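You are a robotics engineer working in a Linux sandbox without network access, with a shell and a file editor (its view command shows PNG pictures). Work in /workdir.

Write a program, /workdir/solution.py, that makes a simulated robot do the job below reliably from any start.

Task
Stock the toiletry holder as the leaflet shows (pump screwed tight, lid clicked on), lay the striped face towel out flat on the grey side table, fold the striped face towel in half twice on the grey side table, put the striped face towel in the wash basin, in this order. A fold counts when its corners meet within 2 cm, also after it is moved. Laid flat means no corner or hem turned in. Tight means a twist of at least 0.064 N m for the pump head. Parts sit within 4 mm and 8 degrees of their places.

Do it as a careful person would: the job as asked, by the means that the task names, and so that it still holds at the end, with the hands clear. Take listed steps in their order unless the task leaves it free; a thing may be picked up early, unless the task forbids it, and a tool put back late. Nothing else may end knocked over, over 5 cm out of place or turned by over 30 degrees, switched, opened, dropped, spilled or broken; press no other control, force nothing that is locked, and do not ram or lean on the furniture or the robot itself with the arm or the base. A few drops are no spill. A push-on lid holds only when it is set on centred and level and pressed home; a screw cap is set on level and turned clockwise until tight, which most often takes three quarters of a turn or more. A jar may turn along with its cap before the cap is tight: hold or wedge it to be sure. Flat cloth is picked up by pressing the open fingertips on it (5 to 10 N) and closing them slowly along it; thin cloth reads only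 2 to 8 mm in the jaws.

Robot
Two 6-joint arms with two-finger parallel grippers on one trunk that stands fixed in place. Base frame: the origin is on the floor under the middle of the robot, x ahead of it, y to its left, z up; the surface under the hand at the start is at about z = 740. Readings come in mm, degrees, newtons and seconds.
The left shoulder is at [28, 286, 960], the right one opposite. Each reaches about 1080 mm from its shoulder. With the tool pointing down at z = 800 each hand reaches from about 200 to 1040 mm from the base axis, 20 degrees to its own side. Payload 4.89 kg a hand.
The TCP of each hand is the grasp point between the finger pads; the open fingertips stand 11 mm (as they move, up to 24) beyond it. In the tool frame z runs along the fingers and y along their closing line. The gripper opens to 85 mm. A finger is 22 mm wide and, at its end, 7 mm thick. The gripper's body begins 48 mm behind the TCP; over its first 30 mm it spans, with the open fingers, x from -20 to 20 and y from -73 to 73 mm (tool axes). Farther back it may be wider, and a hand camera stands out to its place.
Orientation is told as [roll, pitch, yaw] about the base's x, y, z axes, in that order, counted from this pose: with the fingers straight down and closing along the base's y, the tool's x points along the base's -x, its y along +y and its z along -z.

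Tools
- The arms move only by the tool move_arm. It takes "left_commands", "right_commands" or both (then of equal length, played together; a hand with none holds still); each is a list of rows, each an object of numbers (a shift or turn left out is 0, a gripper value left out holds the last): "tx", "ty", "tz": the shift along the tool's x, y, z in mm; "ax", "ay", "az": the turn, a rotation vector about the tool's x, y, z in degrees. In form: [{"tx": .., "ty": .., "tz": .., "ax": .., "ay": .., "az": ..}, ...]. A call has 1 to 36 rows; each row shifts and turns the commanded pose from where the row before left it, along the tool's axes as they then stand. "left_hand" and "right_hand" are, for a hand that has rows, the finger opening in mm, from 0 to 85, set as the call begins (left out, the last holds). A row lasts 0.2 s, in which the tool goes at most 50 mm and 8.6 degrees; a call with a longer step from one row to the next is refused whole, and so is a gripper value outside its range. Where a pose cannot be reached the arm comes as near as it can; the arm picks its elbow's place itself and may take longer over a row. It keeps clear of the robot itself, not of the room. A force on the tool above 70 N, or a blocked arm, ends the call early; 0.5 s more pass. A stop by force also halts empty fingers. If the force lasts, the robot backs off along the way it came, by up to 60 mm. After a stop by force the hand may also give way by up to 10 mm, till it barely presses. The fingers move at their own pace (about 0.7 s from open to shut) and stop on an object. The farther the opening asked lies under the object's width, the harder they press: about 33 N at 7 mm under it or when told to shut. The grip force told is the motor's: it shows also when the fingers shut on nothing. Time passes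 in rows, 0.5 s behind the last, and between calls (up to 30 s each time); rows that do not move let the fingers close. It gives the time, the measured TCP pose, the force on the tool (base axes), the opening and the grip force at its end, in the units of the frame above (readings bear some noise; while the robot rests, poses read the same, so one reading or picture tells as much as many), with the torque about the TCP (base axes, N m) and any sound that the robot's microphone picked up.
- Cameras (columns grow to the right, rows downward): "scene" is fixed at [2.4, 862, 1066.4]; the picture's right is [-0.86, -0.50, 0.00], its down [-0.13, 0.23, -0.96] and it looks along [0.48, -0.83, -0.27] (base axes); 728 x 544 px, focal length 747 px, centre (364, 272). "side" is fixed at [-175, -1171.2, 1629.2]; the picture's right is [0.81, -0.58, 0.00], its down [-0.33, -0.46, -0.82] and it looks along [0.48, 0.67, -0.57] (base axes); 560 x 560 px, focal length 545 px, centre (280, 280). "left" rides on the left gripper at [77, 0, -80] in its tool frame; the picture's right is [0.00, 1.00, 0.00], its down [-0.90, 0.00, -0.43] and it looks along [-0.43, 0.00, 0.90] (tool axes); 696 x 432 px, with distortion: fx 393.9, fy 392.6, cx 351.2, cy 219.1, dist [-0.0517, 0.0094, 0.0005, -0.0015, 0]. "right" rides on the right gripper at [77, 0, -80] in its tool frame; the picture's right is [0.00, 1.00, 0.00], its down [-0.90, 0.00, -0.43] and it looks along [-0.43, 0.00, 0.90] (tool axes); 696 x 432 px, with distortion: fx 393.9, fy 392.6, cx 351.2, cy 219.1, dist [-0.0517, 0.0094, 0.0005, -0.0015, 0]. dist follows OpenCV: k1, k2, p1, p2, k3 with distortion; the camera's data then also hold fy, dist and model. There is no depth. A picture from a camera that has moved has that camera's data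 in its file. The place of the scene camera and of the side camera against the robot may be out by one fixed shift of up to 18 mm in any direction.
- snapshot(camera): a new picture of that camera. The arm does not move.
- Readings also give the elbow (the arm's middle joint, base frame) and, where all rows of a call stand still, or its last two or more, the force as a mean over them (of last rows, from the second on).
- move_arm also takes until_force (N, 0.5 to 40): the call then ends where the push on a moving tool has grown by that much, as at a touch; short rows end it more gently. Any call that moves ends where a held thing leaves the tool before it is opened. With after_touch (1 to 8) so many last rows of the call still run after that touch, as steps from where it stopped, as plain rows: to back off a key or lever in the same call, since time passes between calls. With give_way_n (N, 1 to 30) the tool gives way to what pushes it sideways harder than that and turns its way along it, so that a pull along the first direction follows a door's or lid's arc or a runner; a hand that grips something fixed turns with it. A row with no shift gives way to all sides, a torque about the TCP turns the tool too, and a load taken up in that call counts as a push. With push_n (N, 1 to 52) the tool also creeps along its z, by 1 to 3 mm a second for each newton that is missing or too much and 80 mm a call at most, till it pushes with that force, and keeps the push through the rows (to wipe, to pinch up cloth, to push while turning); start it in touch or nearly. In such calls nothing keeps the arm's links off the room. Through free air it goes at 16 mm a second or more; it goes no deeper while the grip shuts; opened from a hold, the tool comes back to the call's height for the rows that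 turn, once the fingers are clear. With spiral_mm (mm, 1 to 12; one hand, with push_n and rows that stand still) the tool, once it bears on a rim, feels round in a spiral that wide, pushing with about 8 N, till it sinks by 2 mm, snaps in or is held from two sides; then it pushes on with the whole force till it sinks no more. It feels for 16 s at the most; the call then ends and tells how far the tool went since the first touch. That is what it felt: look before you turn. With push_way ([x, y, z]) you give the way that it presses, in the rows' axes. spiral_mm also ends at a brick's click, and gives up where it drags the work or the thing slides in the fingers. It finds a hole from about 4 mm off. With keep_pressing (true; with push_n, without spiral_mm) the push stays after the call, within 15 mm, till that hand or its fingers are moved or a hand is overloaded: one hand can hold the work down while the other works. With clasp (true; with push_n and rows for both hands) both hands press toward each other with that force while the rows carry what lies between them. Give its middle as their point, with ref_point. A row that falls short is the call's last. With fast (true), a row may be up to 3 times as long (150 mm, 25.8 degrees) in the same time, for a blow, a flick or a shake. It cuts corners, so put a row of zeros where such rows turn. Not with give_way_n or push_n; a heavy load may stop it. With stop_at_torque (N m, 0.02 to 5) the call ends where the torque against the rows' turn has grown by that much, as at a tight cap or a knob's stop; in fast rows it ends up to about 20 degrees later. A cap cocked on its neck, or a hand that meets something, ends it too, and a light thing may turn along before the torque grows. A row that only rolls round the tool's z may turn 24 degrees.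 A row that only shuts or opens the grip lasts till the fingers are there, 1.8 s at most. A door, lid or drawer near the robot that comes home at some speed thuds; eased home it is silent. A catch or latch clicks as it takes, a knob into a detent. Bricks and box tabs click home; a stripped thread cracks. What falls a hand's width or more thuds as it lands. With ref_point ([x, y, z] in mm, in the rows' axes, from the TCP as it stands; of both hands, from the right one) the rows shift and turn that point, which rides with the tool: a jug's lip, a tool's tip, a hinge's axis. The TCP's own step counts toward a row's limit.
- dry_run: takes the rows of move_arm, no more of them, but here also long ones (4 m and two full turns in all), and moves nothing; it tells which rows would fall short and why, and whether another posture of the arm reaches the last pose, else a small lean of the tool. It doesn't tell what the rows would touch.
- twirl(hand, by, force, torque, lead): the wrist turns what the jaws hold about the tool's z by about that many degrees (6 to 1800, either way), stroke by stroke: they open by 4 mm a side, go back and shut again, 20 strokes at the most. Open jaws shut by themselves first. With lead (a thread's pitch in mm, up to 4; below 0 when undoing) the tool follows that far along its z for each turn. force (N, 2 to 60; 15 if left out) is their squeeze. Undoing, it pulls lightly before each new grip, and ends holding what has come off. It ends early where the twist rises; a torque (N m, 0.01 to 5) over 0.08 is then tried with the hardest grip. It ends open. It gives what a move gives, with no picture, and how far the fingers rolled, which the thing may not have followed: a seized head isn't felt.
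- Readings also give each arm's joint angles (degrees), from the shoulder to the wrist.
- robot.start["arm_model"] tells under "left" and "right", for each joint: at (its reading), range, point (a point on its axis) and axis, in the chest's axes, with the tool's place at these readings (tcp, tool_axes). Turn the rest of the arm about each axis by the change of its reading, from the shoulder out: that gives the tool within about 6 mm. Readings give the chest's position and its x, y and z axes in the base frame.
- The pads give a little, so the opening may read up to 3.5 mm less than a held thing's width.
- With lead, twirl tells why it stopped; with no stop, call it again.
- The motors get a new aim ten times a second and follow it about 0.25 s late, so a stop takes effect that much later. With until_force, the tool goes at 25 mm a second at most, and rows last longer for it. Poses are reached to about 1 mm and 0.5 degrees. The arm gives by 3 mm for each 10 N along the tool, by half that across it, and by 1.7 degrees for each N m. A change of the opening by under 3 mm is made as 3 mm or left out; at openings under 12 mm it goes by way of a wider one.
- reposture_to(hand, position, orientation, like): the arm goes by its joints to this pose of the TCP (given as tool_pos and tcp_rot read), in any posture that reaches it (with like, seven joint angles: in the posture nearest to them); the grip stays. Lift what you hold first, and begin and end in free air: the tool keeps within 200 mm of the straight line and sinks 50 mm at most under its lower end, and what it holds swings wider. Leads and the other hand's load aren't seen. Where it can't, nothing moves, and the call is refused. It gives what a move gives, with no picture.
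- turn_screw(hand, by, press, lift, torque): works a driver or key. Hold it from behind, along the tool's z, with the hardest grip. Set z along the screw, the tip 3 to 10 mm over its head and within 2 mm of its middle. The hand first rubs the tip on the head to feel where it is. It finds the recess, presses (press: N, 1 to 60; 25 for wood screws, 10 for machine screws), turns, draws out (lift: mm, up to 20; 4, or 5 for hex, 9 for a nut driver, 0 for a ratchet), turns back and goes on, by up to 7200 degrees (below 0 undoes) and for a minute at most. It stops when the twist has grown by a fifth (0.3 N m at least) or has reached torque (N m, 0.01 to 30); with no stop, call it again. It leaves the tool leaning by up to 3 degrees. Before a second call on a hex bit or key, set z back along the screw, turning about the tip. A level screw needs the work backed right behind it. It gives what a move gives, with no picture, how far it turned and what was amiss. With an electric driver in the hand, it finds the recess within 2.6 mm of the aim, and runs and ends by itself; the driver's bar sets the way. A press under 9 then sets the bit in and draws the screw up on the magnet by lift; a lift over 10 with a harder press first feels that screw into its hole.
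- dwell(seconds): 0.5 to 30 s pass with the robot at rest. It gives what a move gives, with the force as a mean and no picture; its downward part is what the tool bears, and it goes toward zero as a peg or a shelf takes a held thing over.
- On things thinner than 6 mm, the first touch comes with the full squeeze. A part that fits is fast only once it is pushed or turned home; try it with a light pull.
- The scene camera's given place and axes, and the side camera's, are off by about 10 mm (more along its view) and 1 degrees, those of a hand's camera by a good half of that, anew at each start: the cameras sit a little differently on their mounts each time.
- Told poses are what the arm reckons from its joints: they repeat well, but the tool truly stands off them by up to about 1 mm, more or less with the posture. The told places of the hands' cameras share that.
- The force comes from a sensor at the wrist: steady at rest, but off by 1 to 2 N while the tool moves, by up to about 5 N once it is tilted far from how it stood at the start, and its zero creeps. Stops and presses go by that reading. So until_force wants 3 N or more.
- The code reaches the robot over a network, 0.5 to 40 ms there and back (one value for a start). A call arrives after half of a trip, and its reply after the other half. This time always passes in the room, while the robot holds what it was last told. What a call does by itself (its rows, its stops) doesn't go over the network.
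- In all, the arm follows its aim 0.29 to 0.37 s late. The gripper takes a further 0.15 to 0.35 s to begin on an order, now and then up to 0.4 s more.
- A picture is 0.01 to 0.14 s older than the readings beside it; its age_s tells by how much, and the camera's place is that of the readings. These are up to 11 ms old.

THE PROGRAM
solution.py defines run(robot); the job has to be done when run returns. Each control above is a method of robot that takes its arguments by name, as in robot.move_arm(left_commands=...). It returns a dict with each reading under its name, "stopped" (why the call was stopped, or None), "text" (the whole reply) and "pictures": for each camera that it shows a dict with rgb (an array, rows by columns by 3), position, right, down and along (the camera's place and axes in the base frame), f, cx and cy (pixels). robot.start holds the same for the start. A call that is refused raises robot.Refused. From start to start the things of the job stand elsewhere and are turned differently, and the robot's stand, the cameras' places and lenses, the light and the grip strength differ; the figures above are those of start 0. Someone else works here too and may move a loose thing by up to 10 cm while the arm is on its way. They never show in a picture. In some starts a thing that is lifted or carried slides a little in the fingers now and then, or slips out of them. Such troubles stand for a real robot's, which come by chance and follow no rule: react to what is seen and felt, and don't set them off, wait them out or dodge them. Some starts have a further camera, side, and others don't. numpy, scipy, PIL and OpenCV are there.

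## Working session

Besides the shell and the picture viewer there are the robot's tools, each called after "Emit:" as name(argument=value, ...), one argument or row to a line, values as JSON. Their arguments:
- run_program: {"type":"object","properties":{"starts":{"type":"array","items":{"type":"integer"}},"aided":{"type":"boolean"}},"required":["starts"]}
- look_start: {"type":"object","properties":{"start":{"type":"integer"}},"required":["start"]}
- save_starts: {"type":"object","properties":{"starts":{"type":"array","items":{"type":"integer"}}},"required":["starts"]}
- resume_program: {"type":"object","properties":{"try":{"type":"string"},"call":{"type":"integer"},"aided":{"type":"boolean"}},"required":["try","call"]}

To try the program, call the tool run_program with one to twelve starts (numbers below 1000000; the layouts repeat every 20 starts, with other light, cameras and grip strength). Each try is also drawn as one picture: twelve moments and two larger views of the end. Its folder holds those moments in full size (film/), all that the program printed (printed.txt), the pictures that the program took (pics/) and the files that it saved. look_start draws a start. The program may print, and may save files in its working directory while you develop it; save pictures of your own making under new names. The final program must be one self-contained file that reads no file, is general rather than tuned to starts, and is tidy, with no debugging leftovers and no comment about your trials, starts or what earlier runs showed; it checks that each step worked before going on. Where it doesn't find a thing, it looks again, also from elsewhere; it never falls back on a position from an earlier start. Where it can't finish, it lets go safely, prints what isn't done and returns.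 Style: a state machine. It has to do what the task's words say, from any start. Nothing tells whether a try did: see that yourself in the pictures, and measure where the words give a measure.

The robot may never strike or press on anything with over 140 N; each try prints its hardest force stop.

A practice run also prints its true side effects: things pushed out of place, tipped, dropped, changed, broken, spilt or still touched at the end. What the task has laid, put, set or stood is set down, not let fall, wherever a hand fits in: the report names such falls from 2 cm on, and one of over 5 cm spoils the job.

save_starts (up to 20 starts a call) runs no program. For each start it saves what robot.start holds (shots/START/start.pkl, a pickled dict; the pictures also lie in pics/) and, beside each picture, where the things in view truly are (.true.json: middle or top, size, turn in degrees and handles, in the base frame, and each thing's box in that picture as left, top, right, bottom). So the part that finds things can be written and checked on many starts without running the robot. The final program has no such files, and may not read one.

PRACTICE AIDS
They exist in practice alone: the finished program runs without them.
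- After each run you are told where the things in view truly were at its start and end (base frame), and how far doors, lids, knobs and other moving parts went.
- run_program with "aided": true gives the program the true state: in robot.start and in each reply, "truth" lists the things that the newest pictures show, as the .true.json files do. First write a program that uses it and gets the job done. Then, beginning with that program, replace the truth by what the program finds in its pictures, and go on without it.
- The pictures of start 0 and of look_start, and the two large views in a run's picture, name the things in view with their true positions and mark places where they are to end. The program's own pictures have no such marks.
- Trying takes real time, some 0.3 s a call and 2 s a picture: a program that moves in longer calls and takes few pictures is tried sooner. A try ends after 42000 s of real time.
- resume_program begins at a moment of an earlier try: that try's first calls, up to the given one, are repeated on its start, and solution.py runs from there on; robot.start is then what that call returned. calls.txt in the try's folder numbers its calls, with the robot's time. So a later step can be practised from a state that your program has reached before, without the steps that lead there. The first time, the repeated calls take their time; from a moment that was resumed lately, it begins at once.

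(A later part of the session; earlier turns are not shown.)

```bash
cd /workdir && ls prog && wc -l prog/*.py && cat prog/00_head.py prog/10_shapes.py prog/20_vision.py
```

```text
00_head.py
10_shapes.py
20_vision.py
25_parts.py
30_table.py
35_cloth.py
40_robot.py
50_plan.py
55_scene.py
60_stock.py
70_towel.py
80_run.py
    84 prog/00_head.py
   143 prog/10_shapes.py
   172 prog/20_vision.py
   162 prog/25_parts.py
   133 prog/30_table.py
   130 prog/35_cloth.py
   172 prog/40_robot.py
   162 prog/50_plan.py
   177 prog/55_scene.py
   373 prog/60_stock.py
   501 prog/70_towel.py
    30 prog/80_run.py
  2239 total
"""Stocks the toiletry holder, lays the face towel flat, folds it twice and puts it in the basin.

Lengths are in mm, angles in degrees and forces in N. A pose is a 4 x 4 matrix in the base frame.
"""
import collections
import contextlib
import functools
import itertools
import math

import cv2
import numpy as np
from scipy.ndimage import gaussian_filter1d, minimum_filter1d
from scipy.optimize import least_squares
from scipy.spatial.transform import Rotation


# ---------------------------------------------------------------------------------------------
# Geometry
# ---------------------------------------------------------------------------------------------

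X, Y, Z = np.eye(3)


def vec(*values):
    return np.array(values, float)


def norm(v):
    return np.linalg.norm(v, axis=-1)


def unit(v):
    return v / np.maximum(norm(v), 1e-9)[..., None]


def frame(axes=np.eye(3), origin=(0, 0, 0)):
    pose = np.eye(4)
    pose[:3, :3], pose[:3, 3] = axes, origin
    return pose


def shift(offset):
    return frame(origin=offset)


def turn(rotation_vector, about=np.zeros(3)):
    axes = cv2.Rodrigues(np.radians(np.asarray(rotation_vector, float)))[0]
    return frame(axes, about - axes @ about)


def inverse(pose):
    return frame(pose[:3, :3].T, -pose[:3, :3].T @ pose[:3, 3])


def place_of(pose):
    return pose[:3, 3]


def carry(pose, points):
    return np.asarray(points, float) @ pose[:3, :3].T + pose[:3, 3]


def turn_between(first, second):
    """The rotation vector, in the first pose's axes, that leads to the second pose's axes."""
    return np.degrees(Rotation.from_matrix(first[:3, :3].T @ second[:3, :3]).as_rotvec())


def angle_between(u, v):
    return math.degrees(math.acos(np.clip(unit(u) @ unit(v), -1, 1)))


def heading(direction):
    return math.degrees(math.atan2(direction[1], direction[0]))


def wrapped(angle):
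    return (angle + 180) % 360 - 180


def tool_pose(position, yaw=0.0, pitch=0.0):
    """With no yaw and pitch, the fingers point down and close along the base's y."""
    return shift(position) @ turn(yaw * Z) @ turn((180 + pitch) * Y)


# ---------------------------------------------------------------------------------------------
# Shapes: every thing is a union of upright prisms with rounded corners
# ---------------------------------------------------------------------------------------------

def block(length, width, low, high, x=0.0, y=0.0, corner=0.0, wall=0.0, soft=0.0):
    """A prism: hollow if it has a wall, its upper and lower edges rounded by `soft`."""
    return [x, y, (low + high) / 2, length / 2, width / 2, (high - low) / 2, corner, wall, soft]


def drum(diameter, low, high, **more):
    return block(diameter, diameter, low, high, corner=diameter / 2, **more)


def prism_distance(prisms, points):
    """Signed distance of points, given from the prisms' middles."""
    corner, wall, soft = prisms[..., 6], prisms[..., 7], prisms[..., 8]
    over = np.abs(points) - prisms[..., 3:6]

    def outside(a, b, radius):
        a, b = a + radius, b + radius
        return np.hypot(np.maximum(a, 0), np.maximum(b, 0)) + np.minimum(np.maximum(a, b), 0) - radius

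    flat = outside(over[..., 0], over[..., 1], corner)
    flat = np.where(wall > 0, np.abs(flat + wall / 2) - wall / 2, flat)
    return outside(flat, over[..., 2], soft)


def ring(hx, hy, corner, step):
    """Points and outward normals along a rounded rectangle."""
    points, normals = [], []
    for quarter, (half, reach) in enumerate([(hy, hx), (hx, hy)] * 2):
        axes = turn(90 * quarter * Z)[:3, :3]
        straight, count = half - corner, round(2 * (half - corner) / step)
        for k in range(count):
            points.append(axes @ vec(reach, straight * ((2 * k + 1) / count - 1), 0))
            normals.append(axes @ X)
        count = round(math.pi / 2 * corner / step)
        for k in range(count):
            angle = math.pi / 2 * (k + 0.5) / count
            normal = vec(math.cos(angle), math.sin(angle), 0)
            points.append(axes @ (vec(reach - corner, straight, 0) + corner * normal))
            normals.append(axes @ normal)
    return np.reshape(points, (-1, 3)), np.reshape(normals, (-1, 3))


class Shape:
    def __init__(self, *prisms, step=2.5):
        self.prisms = np.array(prisms, float)
        self.step = step
        self.low = (self.prisms[:, :3] - self.prisms[:, 3:6]).min(0)
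        self.high = (self.prisms[:, :3] + self.prisms[:, 3:6]).max(0)
        self.middle = (self.low + self.high) / 2

    def distance(self, points):
        return prism_distance(self.prisms, points[..., None, :] - self.prisms[:, :3]).min(-1)

    def wires(self):
        """Points along all edges: place, direction and the radius of the edge's rounding."""
        rows = []
        for x, y, z, hx, hy, hz, corner, wall, soft in self.prisms:
            for inset in [soft] + [wall] * (1 if wall else 0):
                points, normals = ring(hx - inset, hy - inset, max(corner - inset, 0), self.step)
                for height in (z - hz + soft, z + hz - soft):
                    rows += [(*(p + (x, y, height)), *np.cross(Z, n), soft) for p, n in zip(points, normals)]
            for cx, cy in {(sx * (hx - corner), sy * (hy - corner)) for sx in (-1, 1) for sy in (-1, 1)}:
                for height in np.arange(z - hz + soft + self.step / 2, z + hz - soft, self.step):
                    rows.append((x + cx, y + cy, height, *Z, corner))
        return np.array(rows)

    def outline(self, eye):
        """Points and directions of the edges and silhouettes that an eye may see."""
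        points, along, radius = self.wires[:, :3], self.wires[:, 3:6], self.wires[:, 6:]
        sight = eye - points
        sight -= along * np.sum(sight * along, 1, keepdims=True)
        sine = np.minimum(radius / norm(sight)[:, None], 1)
        sight = unit(sight)
        points = points + radius * sine * sight
        aside = radius * np.sqrt(1 - sine ** 2) * np.cross(along, sight)
        rounded = radius[:, 0] > 0
        points, along = np.vstack([points + aside, (points - aside)[rounded]]), np.vstack([along, along[rounded]])
        outside = self.distance(points) > -0.02
        return points[outside], along[outside]

    @functools.lru_cache(maxsize=None)
    def shell(self, gap, count):
        """Points spread at random, `gap` outside the surface."""
        points = np.random.default_rng(0).uniform(self.low - gap - 1, self.high + gap + 1, (60000, 3))
        return points[np.abs(self.distance(points) - gap) < 0.5][:count]


class Bodies:
    """Shapes at their poses, for tests of sight and of clearance."""

    def __init__(self, placed):
        self.prisms = np.vstack([shape.prisms for shape, _ in placed])
        self.axes = np.array([pose[:3, :3] for shape, pose in placed for _ in shape.prisms])
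        self.middles = np.vstack([carry(pose, shape.prisms[:, :3]) for shape, pose in placed])

    def local(self, points):
        return (points - self.middles[:, None]) @ self.axes

    def gaps(self, points, reach=25.0):
        """How near the points come to each prism; `reach` for all that are farther."""
        local = self.local(points)
        prism, point = np.nonzero(np.all(np.abs(local) < self.prisms[:, None, 3:6] + reach, -1))
        gaps = np.full(len(self.prisms), reach)
        np.minimum.at(gaps, prism, prism_distance(self.prisms[prism], local[prism, point]))
        return gaps

    def hide(self, points, eye):
        """Which of the points the bodies hide from the eye."""
        start = self.local(points)
        way = self.local(eye[None]) - start + 1e-9
        half = self.prisms[:, None, 3:6] - 0.3
        first, second = (-half - start) / way, (half - start) / way
        enter = np.maximum(np.minimum(first, second).max(-1), 0)
        leave = np.minimum(np.maximum(first, second).min(-1), 1)
        prism, point = np.nonzero(enter < leave)
        steps = np.linspace(enter[prism, point], leave[prism, point], 20)[..., None]
        depth = prism_distance(self.prisms[prism], start[prism, point] + steps * way[prism, point])
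        hidden = np.zeros(len(points), bool)
        hidden[point[depth.min(0) < -0.35]] = True
        return hidden


def finger_reach(opening):
    """How far the fingertips stand beyond the TCP: they swing forward as they close."""
    return math.sqrt(57.15 ** 2 - (opening / 2 - 5.3) ** 2) - 32.4


def hand_shape(opening, camera=True):
    tip, half = finger_reach(opening), opening / 2
    prisms = [block(40, 2 * min(half + 61, 73), -78, tip - 74), drum(80, -300, -78)]
    for side in (-1, 1):
        prisms += [block(22, 8, tip - 38, tip, y=side * (half + 4)),
                   block(27, 22, tip - 50, tip - 38, y=side * (half + 12)),
                   block(36, 44, tip - 74, tip - 50, y=side * (half + 14))]
    if camera:
        prisms += [block(50, 46, -112, -68, x=81), block(50, 24, -140, -100, x=55)]
    return Shape(*prisms)


# ---------------------------------------------------------------------------------------------
# Pictures, and fitting shapes to their edges
# ---------------------------------------------------------------------------------------------

OUT_OF_SIGHT = -1.0  # in place of the share of a thing's edges that were found


class View:
    """A hand camera's picture. `mount` is the camera's true pose, in its told axes, from the TCP."""

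    def __init__(self, picture, tool, opening, mount=None):
        self.rgb = np.ascontiguousarray(picture['rgb'], np.uint8)
        self.focal = vec(picture['f'], picture.get('fy', picture['f']))
        self.centre = vec(picture['cx'], picture['cy'])
        self.lens = np.array(picture.get('dist', np.zeros(5)), float)
        self.told = frame(np.transpose([picture[k] for k in ('right', 'down', 'along')]), place_of(tool))
        self.mount = shift(carry(inverse(self.told), picture['position'])) if mount is None else mount
        self.tool, self.opening = tool, opening
        self.size = vec(*self.rgb.shape[1::-1])

    @property
    def pose(self):
        return self.told @ self.mount

    @property
    def eye(self):
        return place_of(self.pose)

    def project(self, points):
        local = carry(inverse(self.pose), points)
        x, y = (np.clip(local[..., k] / np.maximum(local[..., 2], 1), -1.5, 1.5) for k in (0, 1))
        k1, k2, p1, p2, k3 = self.lens
        r2 = x * x + y * y
        gain = 1 + r2 * (k1 + r2 * (k2 + r2 * k3))
        return self.centre + self.focal * np.stack([x * gain + 2 * p1 * x * y + p2 * (r2 + 2 * x * x),
                                                    y * gain + 2 * p2 * x * y + p1 * (r2 + 2 * y * y)], -1)

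    def rays(self, pixels):
        """Directions of sight in the camera's axes."""
        matrix = np.array([[self.focal[0], 0, self.centre[0]], [0, self.focal[1], self.centre[1]], Z])
        flat = cv2.undistortPoints(np.asarray(pixels, float).reshape(-1, 1, 2), matrix, self.lens)[:, 0]
        return np.column_stack([flat, np.ones(len(flat))])

    def on_level(self, pixels, height):
        rays = self.rays(pixels) @ self.pose[:3, :3].T
        return self.eye + rays * (height - self.eye[2]) / np.minimum(rays[:, 2:], -1e-3)

    def clear(self):
        """The pixels that the camera's own fingers and the picture's border leave free."""
        mask = np.zeros(self.rgb.shape[:2], np.uint8)
        mask[3:-3, 3:-3] = 1
        signs = np.array(list(itertools.product((-1, 1), repeat=3)))
        for prism in hand_shape(self.opening, camera=False).prisms[2:]:
            corners = self.project(carry(self.tool, prism[:3] + signs * (prism[3:6] + 1.0)))
            cv2.fillConvexPoly(mask, cv2.convexHull(corners.round().astype(np.int32)), 0)
        return mask

    def blank(self, points):
        """Takes a thing's convex outline out of the free pixels."""
        local = carry(inverse(self.pose), points)
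        ahead = points[np.abs(local[:, :2]).max(1) < 1.5 * local[:, 2]]
        if len(ahead) > 2:
            cv2.fillConvexPoly(self.clear, cv2.convexHull(self.project(ahead).round().astype(np.int32)), 0)

    def features(self):
        """The rays to the picture's distinct spots, and the marks by which they are known again."""
        grey, free = cv2.cvtColor(self.rgb, cv2.COLOR_RGB2GRAY), cv2.erode(self.clear, np.ones((15, 15)))
        spots, marks = cv2.SIFT_create(1500, contrastThreshold=0.02).detectAndCompute(grey, free)
        return self.rays(np.array([spot.pt for spot in spots]) - 0.25), marks

    def slopes(self):
        image = cv2.GaussianBlur(self.rgb.astype(np.float32), (0, 0), 0.6)
        return [cv2.Scharr(image, cv2.CV_32F, *order, scale=1 / 32) for order in ((1, 0), (0, 1))]

    @staticmethod
    def read(image, pixels):
        """The image's values at any array of pixels; zero outside."""
        flat = pixels.reshape(-1, 2).astype(np.float32)
        grid = np.vstack([flat, np.zeros((256 - len(flat) % 256, 2), np.float32)]).reshape(-1, 256, 2)
        values = cv2.remap(image, grid, None, cv2.INTER_LINEAR)
        return values.reshape(-1, *image.shape[2:])[:len(flat)].reshape(pixels.shape[:-1] + image.shape[2:])

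    def edges_near(self, pixels, normals, span):
        """Offsets and strengths (0 to 1) of the edges that cross each pixel's normal."""
        offsets = np.arange(-span - 1, span + 1.5)
        line = pixels[:, None] + offsets[:, None] * normals[:, None]
        gx, gy = (self.read(slope, line) for slope in self.slopes)
        nx, ny = normals[:, 0, None, None], normals[:, 1, None, None]
        across, along = norm(gx * nx + gy * ny), norm(gy * nx - gx * ny)
        before, peak, after = across[:, :-2], across[:, 1:-1], across[:, 2:]
        contrast = np.maximum(peak - 1.5 * along[:, 1:-1], 0) * (peak > before) * (peak >= after)
        between = 0.5 * (after - before) / np.maximum(2 * peak - before - after, 1e-3)
        return offsets[1:-1] + np.clip(between, -0.5, 0.5), contrast ** 2 / (contrast ** 2 + 8.0 ** 2)


def calibrate(views):
    """Finds the camera's true mount: the rays to a feature seen in two pictures have to meet."""
    features = [view.features for view in views]
    matches = [(i, j, *features[i][0][best.queryIdx], *features[j][0][best.trainIdx])
               for i, j in itertools.combinations(range(len(views)), 2)
               for best, second in cv2.BFMatcher().knnMatch(features[i][1], features[j][1], k=2)
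               if best.distance < 0.7 * second.distance]
    matches = np.array(matches)
    told = np.array([view.told for view in views])

    def mount(values):
        return shift(values[3:]) @ turn(values[:3])

    def misses(values):
        first, second = ((told @ mount(values))[matches[:, k].astype(int)] for k in (0, 1))
        a = np.einsum('nij,nj->ni', first[:, :3, :3], matches[:, 2:5])
        b = np.einsum('nij,nj->ni', second[:, :3, :3], matches[:, 5:8])
        base = second[:, :3, 3] - first[:, :3, 3]
        spread = np.hypot(norm(np.cross(a, base)), norm(np.cross(b, base))) + 1e-9
        return views[0].focal[0] * np.sum(np.cross(a, b) * base, 1) / spread

    values = vec(0, 0, 0, *place_of(views[0].mount))
    for scale in (8, 3, 1, 0.5):
        values = least_squares(misses, values, loss='cauchy', f_scale=scale).x
    return mount(values)


def share_of(result):
    return result[1]


def edge_samples(shape, pose, view, bodies, span):
    """For the shape's visible edges: how they move in the picture with its pose, and the edges found."""
    points, along = shape.outline(carry(inverse(pose), view.eye))
    points, along = carry(pose, points), along @ pose[:3, :3].T
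    seen = View.read(view.clear, view.project(points)) > 0
    seen[seen] = ~bodies.hide(points[seen], view.eye)
    points, along = points[seen], along[seen]
    pixels = view.project(points)
    tangents = unit(view.project(points + along) - pixels)
    normals = np.column_stack([-tangents[:, 1], tangents[:, 0]])
    moves = np.column_stack([np.sum((view.project(points + axis) - pixels) * normals, 1) for axis in (X, Y, Z)])
    turns = np.radians(np.cross(points - carry(pose, shape.middle), moves))
    return (np.hstack([turns, moves]), *view.edges_near(pixels, normals, span))


def fit(shape, pose, views, others=(), spans=(8, 4, 2), give=(20, 20, 20, 30, 30, 30), axes=np.eye(3)):
    """Moves a shape onto the pictures' edges; returns its pose and the share of its edges found.

    `give` is how far it is expected to turn about and shift along `axes`.
    """
    both = np.kron(np.eye(2), axes)
    stiffness = both @ np.diag(4.0 / np.square(give)) @ both.T
    moved, share = np.zeros(6), 0.0
    for span in spans:
        bodies = Bodies([(shape, pose), *others])
        samples = [edge_samples(shape, pose, view, bodies, span) for view in views]
        effect, offsets, strengths = (np.vstack(rows) for rows in zip(*samples))
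        if len(effect) < 15:
            return pose, OUT_OF_SIGHT
        step = np.zeros(6)
        for blur in np.geomspace(span / 2, max(span / 5, 0.6), 10):
            votes = strengths * np.exp(-0.5 * ((offsets - (effect @ step)[:, None]) / blur) ** 2)
            total = votes.sum(1) + 0.2
            weight = votes.sum(1) / total / blur ** 2
            pull = (votes * offsets).sum(1) / total / blur ** 2
            step = np.linalg.solve(effect.T @ (weight[:, None] * effect) + stiffness,
                                   effect.T @ pull - stiffness @ moved)
        share = votes.max(1).mean()
        moved += step
        pose = shift(step[3:]) @ turn(step[:3], carry(pose, shape.middle)) @ pose
    return pose, share
```

```bash
cd /workdir && cat prog/25_parts.py prog/30_table.py
```

```text
# ---------------------------------------------------------------------------------------------
# The things of the job, and finding them
# ---------------------------------------------------------------------------------------------

TABLE_TOP = 740.0
BOARD_TOP = 746.0
FRAME_TOP = 761.0  # where a part lies that has come down on the holder

SHAPES = {
    'holder': Shape(block(220, 96, 0, 8), block(47.2, 47.2, 8, 35, x=-80, wall=2.7),
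                    block(59, 87, 8, 14, x=-5, wall=2.5), drum(55, 8, 29.7, x=74, wall=2.5), step=3.5),
    'bottle': Shape(block(39.5, 39.5, 0, 69.5, corner=3.4, soft=3.4), drum(20.8, 69.5, 82.6, wall=2.5), step=2),
    'pump': Shape(drum(5.4, -33, 14), drum(29, 0, 18, wall=2.5), drum(28, 14, 18), drum(8.5, 18, 26.5),
                  drum(18, 26.5, 35.5), block(7.5, 21.7, 28, 34.5, y=-10.85), step=1.5),
    'dish': Shape(block(52, 80, 0, 18, wall=3), block(46, 74, 0, 12)),
    'soap': Shape(block(42, 68, 0, 22, corner=6.5, soft=6.5), step=2),
    'beaker': Shape(drum(47.3, 0, 70.2, wall=3), drum(41.2, 0, 3)),
    'lid': Shape(drum(54.7, 0, 10.8), drum(14, 10.8, 30.2, soft=2.4), drum(4.5, 29, 30.3), step=2),
    'stand': Shape(drum(42, 0, 4), drum(17.8, 4, 49.5, wall=3.2), step=2),
    'leaflet': Shape(block(80, 470, -20, 290, x=36)),
    'board': Shape(block(320, 240, -6, 0), step=8),
    'basin': Shape(block(320, 210, 0, 50, corner=30, wall=3), step=6),
}

NOZZLE = Shape(block(7.5, 12, 28, 34.5, y=-15.7), step=1.5)

# Ranges of hue (0 to 180), saturation and brightness, in the order in which the things are sought.
COLOURS = {
    'holder': [((55, 25, 70), (92, 165, 255))],
    'beaker': [((96, 90, 30), (120, 255, 255))],
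    'soap': [((140, 14, 150), (180, 150, 255)), ((0, 30, 120), (6, 150, 255))],
    'lid': [((5, 140, 130), (26, 255, 255))],
    'dish': [((0, 0, 180), (180, 45, 255))],
    'bottle': [((13, 35, 125), (40, 110, 255)), ((13, 20, 170), (40, 35, 255)), ((0, 0, 215), (180, 30, 255))],
    'pump': [((0, 0, 180), (180, 45, 255)), ((0, 10, 150), (25, 65, 255))],
}

# The least share of a thing's edges that has to be found in a survey.
LEAST_SHARE = {'holder': 0.3, 'bottle': 0.38, 'pump': 0.24, 'dish': 0.35, 'soap': 0.42, 'beaker': 0.35, 'lid': 0.38}

# The tilts at which a thing can come to rest.
RESTING_TILTS = {'holder': (0,), 'beaker': (0, 0, 12, 90), 'soap': (0,), 'lid': (0, 12), 'dish': (0,),
                 'bottle': (0, 0, 15, 35, 90), 'pump': (0, 90, 107)}


def colour_mask(view, ranges):
    hsv = cv2.cvtColor(cv2.GaussianBlur(view.rgb, (0, 0), 0.8), cv2.COLOR_RGB2HSV)
    mask = np.max([cv2.inRange(hsv, low, high) for low, high in ranges], 0)
    return cv2.morphologyEx(mask, cv2.MORPH_CLOSE, np.ones((7, 7))) > 0


class Finder:
    """Finds things near a place from several views: first by their colour, then by their edges."""

    CELL = 3.0

    def __init__(self, views, centre, reach):
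        self.views = views
        self.corner = vec(centre[0] - reach, centre[1] - reach, TABLE_TOP - 6)
        counts = (int(2 * reach / self.CELL),) * 2 + (48,)
        self.points = (self.corner + self.CELL * np.moveaxis(np.indices(counts), 0, -1)).astype(np.float32)
        self.pixels = []
        for view in views:
            column, row = np.moveaxis(np.clip(view.project(self.points).round(), 0, view.size - 1), -1, 0)
            self.pixels.append((row * view.size[0] + column).astype(np.int32))
        self.seen = sum(view.clear.ravel()[pixels] for view, pixels in zip(views, self.pixels))

    def votes(self, name, others, floor):
        """For each cell, how well the views agree that it has the thing's colour."""
        hits = sum((colour_mask(view, COLOURS[name]) * view.clear).ravel()[pixels]
                   for view, pixels in zip(self.views, self.pixels))
        votes = (hits / np.maximum(self.seen, 2).astype(np.float32)) ** 2
        likely = np.nonzero(votes > 0.1)
        for shape, pose in others:
            local = carry(inverse(pose), self.points[likely])
            inside = np.all((local > shape.low - (2, 2, 12)) & (local < shape.high + (2, 2, 12)), 1)
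            if floor > BOARD_TOP and shape.high[2] < 40:
                inside[inside] = shape.distance(local[inside]) < 2
            votes[tuple(index[inside] for index in likely)] = 0
        return votes

    def blobs(self, shape, votes, floor):
        """Places where a patch of about the shape's size has its colour."""
        size = np.mean(shape.high[:2] - shape.low[:2]) / self.CELL
        low = int((floor - self.corner[2]) / self.CELL)
        flat = cv2.GaussianBlur(votes[:, :, low:low + 3 + int(0.6 * shape.high[2] / self.CELL)].mean(2), (0, 0), size / 4)
        lead = flat - cv2.GaussianBlur(flat, (0, 0), size * 0.7)
        peaks = np.argwhere((lead == cv2.dilate(lead, np.ones((int(size / 2) * 2 + 1,) * 2))) & (lead > 0.02))
        return [self.points[i, j, low] for i, j in sorted(peaks, key=lambda peak: -lead[tuple(peak)])[:7]]

    def guesses(self, name, votes, blob):
        """Poses near a blob that put the thing's surface on its colour and its surroundings off it."""
        shape, random = SHAPES[name], np.random.default_rng(1)
        skin, halo = shape.shell(-0.5, 110) - shape.middle, shape.shell(9, 70) - shape.middle

        def merit(turns, middles):
            points = np.vstack([skin, halo]) @ turns.transpose(0, 2, 1) + middles[:, None]
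            cells = np.clip(((points - self.corner) / self.CELL + 0.5).astype(int), 0, np.array(votes.shape) - 1)
            found = votes[cells[..., 0], cells[..., 1], cells[..., 2]]
            foot = points[:, :len(skin), 2].min(1)
            return (found[:, :len(skin)].mean(1) - 0.7 * found[:, len(skin):].mean(1)
                    - 0.03 * np.maximum(TABLE_TOP - foot, 0) - 0.01 * np.maximum(foot - blob[2] - 3, 0))

        angles = random.uniform(0, 360, (1200 * len(RESTING_TILTS[name]), 3))
        angles[:, 1] = random.choice(RESTING_TILTS[name], len(angles))
        turns = Rotation.from_euler('ZYZ', angles, degrees=True).as_matrix()
        middles = blob + random.normal(0, norm(shape.high - shape.low) / 9, (len(angles), 3))
        middles[:, 2] = blob[2] - (turns[:, 2] @ skin.T).min(1)
        merits = merit(turns, middles)
        best = np.argsort(-merits)[:40]
        turns, middles, merits = turns[best], middles[best], merits[best]
        sway = vec(1, 1, 1) if max(RESTING_TILTS[name]) > 20 else vec(0.2, 0.2, 1)
        for size in np.geomspace(6, 1, 70):
            nudges = Rotation.from_rotvec(random.normal(0, 1.5 * size, (len(best), 3)) * sway, degrees=True)
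            new_turns, new_middles = nudges.as_matrix() @ turns, middles + random.normal(0, size / 2, middles.shape)
            new_merits = merit(new_turns, new_middles)
            gain = new_merits > merits
            turns[gain], middles[gain], merits[gain] = new_turns[gain], new_middles[gain], new_merits[gain]
        guesses = []
        for k in np.argsort(-merits):
            pose = frame(turns[k], middles[k]) @ shift(-shape.middle)
            if len(guesses) < 6 and all(shape.distance(carry(inverse(other) @ pose, skin + shape.middle)).max() > 5
                                        for _, other in guesses):
                guesses.append((merits[k], pose))
        return guesses

    def find(self, name, others, floor=BOARD_TOP):
        """The pose of a thing that rests at about that level, and the share of its edges that were found."""
        shape, votes = SHAPES[name], self.votes(name, others, floor)
        best, best_share = None, 0.0
        guesses = [self.guesses(name, votes, blob) for blob in self.blobs(shape, votes, floor)]
        for merit, guess in sorted(itertools.chain(*guesses), key=lambda guess: -guess[0]):
            if best_share > 0.52 or merit < 0.15:
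                break
            for half in (0, 180) if name == 'holder' else (0,):
                pose, share = fit(shape, guess @ turn(half * Z), self.views, others, spans=(12, 6, 3, 2))
                in_sight = sum(View.read(view.clear, view.project(carry(pose, shape.middle))) for view in self.views)
                if share > best_share and in_sight > 1 and carry(pose, shape.shell(0, 200))[:, 2].min() > TABLE_TOP - 8:
                    best, best_share = pose, share
        if best is None:
            return None, 0.0
        if name == 'pump':
            best = turn_nozzle(best, self.views, others)
        starts = [best]
        if best_share < 0.52:
            level = frame(turn(heading(best[:3, 0]) * Z)[:3, :3], carry(best, shape.middle)) @ shift(-shape.middle)
            starts += [shift(height * Z) @ pose for pose in (best, level) for height in (-9, -6, -3, 0, 4)]
        return max((fit(shape, start, self.views, others, spans=(4, 2, 2)) for start in starts), key=share_of)


def turn_nozzle(pump, views, others):
    """The pump's pose, rolled about its axis to where the pictures show its nozzle."""
    def support(pose):
        bodies, total = Bodies([(SHAPES['pump'], pose), *others]), 0.0
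        for view in views:
            _, offsets, strengths = edge_samples(NOZZLE, pose, view, bodies, 3)
            total += np.sum((strengths * np.exp(-0.5 * (offsets / 1.5) ** 2)).max(1) - 0.35)
        return total

    return max((pump @ turn(roll * Z) for roll in range(0, 360, 8)), key=support)


# ---------------------------------------------------------------------------------------------
# The table seen from above
# ---------------------------------------------------------------------------------------------

TABLE_SIZE = vec(690, 990)
LEAFLET_WIDTH = 420.0

GREY = [((0, 0, 25), (180, 80, 255))]
DULL = [((0, 0, 0), (180, 100, 200))]
PINK = [((150, 35, 70), (180, 170, 255)), ((0, 35, 70), (8, 170, 255))]
GREEN = [((55, 120, 20), (92, 255, 170))]
YELLOW = [((13, 125, 60), (30, 255, 255))]

MAP_CELL = 2.5
MAP_POINTS = np.stack(np.meshgrid(np.arange(100, 1150, MAP_CELL), np.arange(-750, 750, MAP_CELL), [0.0],
                                  indexing='ij'), -1)[:, :, 0].astype(np.float32)


def map_of(views, height, feature, points=MAP_POINTS):
    """The mean of a feature of the pictures over a level plane; NaN where no picture shows it."""
    total, count = 0.0, 0.0
    for view in views:
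        pixels = view.project(points + height * Z).astype(np.float32)
        seen = cv2.remap(view.clear, pixels, None, cv2.INTER_NEAREST)
        total += seen * cv2.remap(feature(view).astype(np.float32), pixels, None, cv2.INTER_LINEAR)
        count += seen
    return np.where(count > 0, total / np.maximum(count, 1), np.nan).astype(np.float32)


def brightness(view):
    return 4 * np.log(view.rgb.max(2) + 10.0)


def coloured(ranges):
    return lambda view: colour_mask(view, ranges)


def within(pose, half_sizes):
    """The cells of the map that lie in a rectangle."""
    return np.all(np.abs(carry(inverse(pose), MAP_POINTS)[..., :2]) < half_sizes, -1)


def match_outline(plan, points, normals, yaws, allowed, height):
    """The pose at which the map is most often higher inside an outline than outside, and how often."""
    rows, columns = np.nonzero(allowed)
    margin = 260
    padded = np.pad(plan, margin, constant_values=np.nan)

    def window(offset):
        i, j = np.round(offset[:2] / MAP_CELL).astype(int) + margin
        return padded[rows.min() + i:rows.max() + i + 1, columns.min() + j:columns.max() + j + 1]

    best = (None, 0.0)
    for yaw in yaws:
        inner, outer = (carry(turn(yaw * Z), points + side * normals) for side in (-3.5, 3.5))
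        score = sum(np.nan_to_num(np.clip(window(a) - window(b), -1, 1)) for a, b in zip(inner, outer))
        score = cv2.GaussianBlur(score, (3, 3), 0)[rows - rows.min(), columns - columns.min()] / len(points)
        k = score.argmax()
        if score[k] > best[1]:
            best = (shift(MAP_POINTS[rows[k], columns[k]] + height * Z) @ turn(yaw * Z), score[k])
    return best


def find_table(views):
    plan = map_of(views, TABLE_TOP, coloured(GREY))
    return match_outline(plan, *ring(*TABLE_SIZE / 2, 0, 12), [0], within(shift((630, 0, 0)), (250, 300)), TABLE_TOP)


def board_guesses(views, table):
    """Likely poses of the dark board, the best first."""
    plan = -map_of(views, BOARD_TOP, brightness)
    plan[~(map_of(views, BOARD_TOP, coloured(DULL)) > 0.7) | ~within(table, TABLE_SIZE / 2 + 10)] = np.nan
    allowed = within(table @ shift((-70, 300, 0)), (135, 130))
    for _ in range(5):
        pose, _ = match_outline(plan, *ring(160, 120, 0, 20), range(-30, 31, 2), allowed, BOARD_TOP)
        if pose is None:
            return
        yield fit(SHAPES['board'], pose, views, spans=(5, 3), give=(0.02, 0.02, 1, 3, 3, 0.1))[0]
        allowed &= ~within(pose, (12, 12))


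def find_board(views, table, others):
    """The poses of the board and of the pump's stand, which is part of it."""
    for board in board_guesses(views, table):
        stand, share = fit(SHAPES['stand'], board @ shift((-20, 6, 0)), views, others,
                           give=(0.05, 0.05, 0.1, 10, 10, 0.5))
        if share > 0.35:
            return board, stand
    return None


def find_basin(views, table):
    plan = map_of(views, TABLE_TOP + 50, coloured(PINK))
    pose, _ = match_outline(plan, *ring(160, 105, 30, 20), range(-39, 40, 3),
                            within(table @ shift((-50, -320, 0)), (250, 200)), TABLE_TOP)
    if pose is None:
        return None, 0.0
    return max((fit(SHAPES['basin'], pose @ shift((x, y, 0)), views, spans=(10, 5, 3, 2),
                    give=(0.02, 0.02, 10, 30, 30, 0.2)) for x in (-12, 0, 12) for y in (-24, -12, 0, 12)),
               key=share_of)


def find_leaflet(views, table):
    """The leaflet's pose, at the middle of its foot. It stands on the table and leans back."""
    plan = map_of(views, TABLE_TOP, brightness)
    half = LEAFLET_WIDTH / 2
    points = [(0, y, 0) for y in np.arange(-half + 5, half, 10)] + [(x, y, 0) for x in (8, 16, 24) for y in (-half, half)]
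    normals = [-X if x == 0 else np.sign(y) * Y for x, y, _ in points]
    foot, _ = match_outline(plan, np.array(points), np.array(normals), range(-20, 21),
                            within(table @ shift((120, 0, 0)), (200, 140)), TABLE_TOP)
    return foot @ turn(18 * Y)


def find_heap(views, table, ranges):
    """The middle and the radius of the largest heap of cloth of a colour on the table."""
    mask = (map_of(views, TABLE_TOP + 15, coloured(ranges)) > 0.6) & within(table, TABLE_SIZE / 2 - 10)
    count, labels, stats, _ = cv2.connectedComponentsWithStats(cv2.erode(mask.astype(np.uint8), np.ones((5, 5))))
    if count < 2 or stats[1:, cv2.CC_STAT_AREA].max() < 600:
        return None
    points = MAP_POINTS[labels == 1 + stats[1:, cv2.CC_STAT_AREA].argmax()]
    (x, y), radius = cv2.minEnclosingCircle(np.ascontiguousarray(points[:, :2]))
    return vec(x, y, TABLE_TOP), radius


def surroundings(table, board, heaps):
    """Rough shapes of what stands around the parts: both tables, the board, heaps of cloth."""
    placed = [(Shape(block(*TABLE_SIZE, -60, 0), block(1400, 600, -60, 44, y=TABLE_SIZE[1] / 2 + 325)), table),
              (SHAPES['board'], board)]
    for middle, radius, height in heaps:
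        placed.append((Shape(drum(1.5 * radius, 0, 35, soft=15), drum(radius, 0, height, soft=30)), shift(middle)))
    return placed
```

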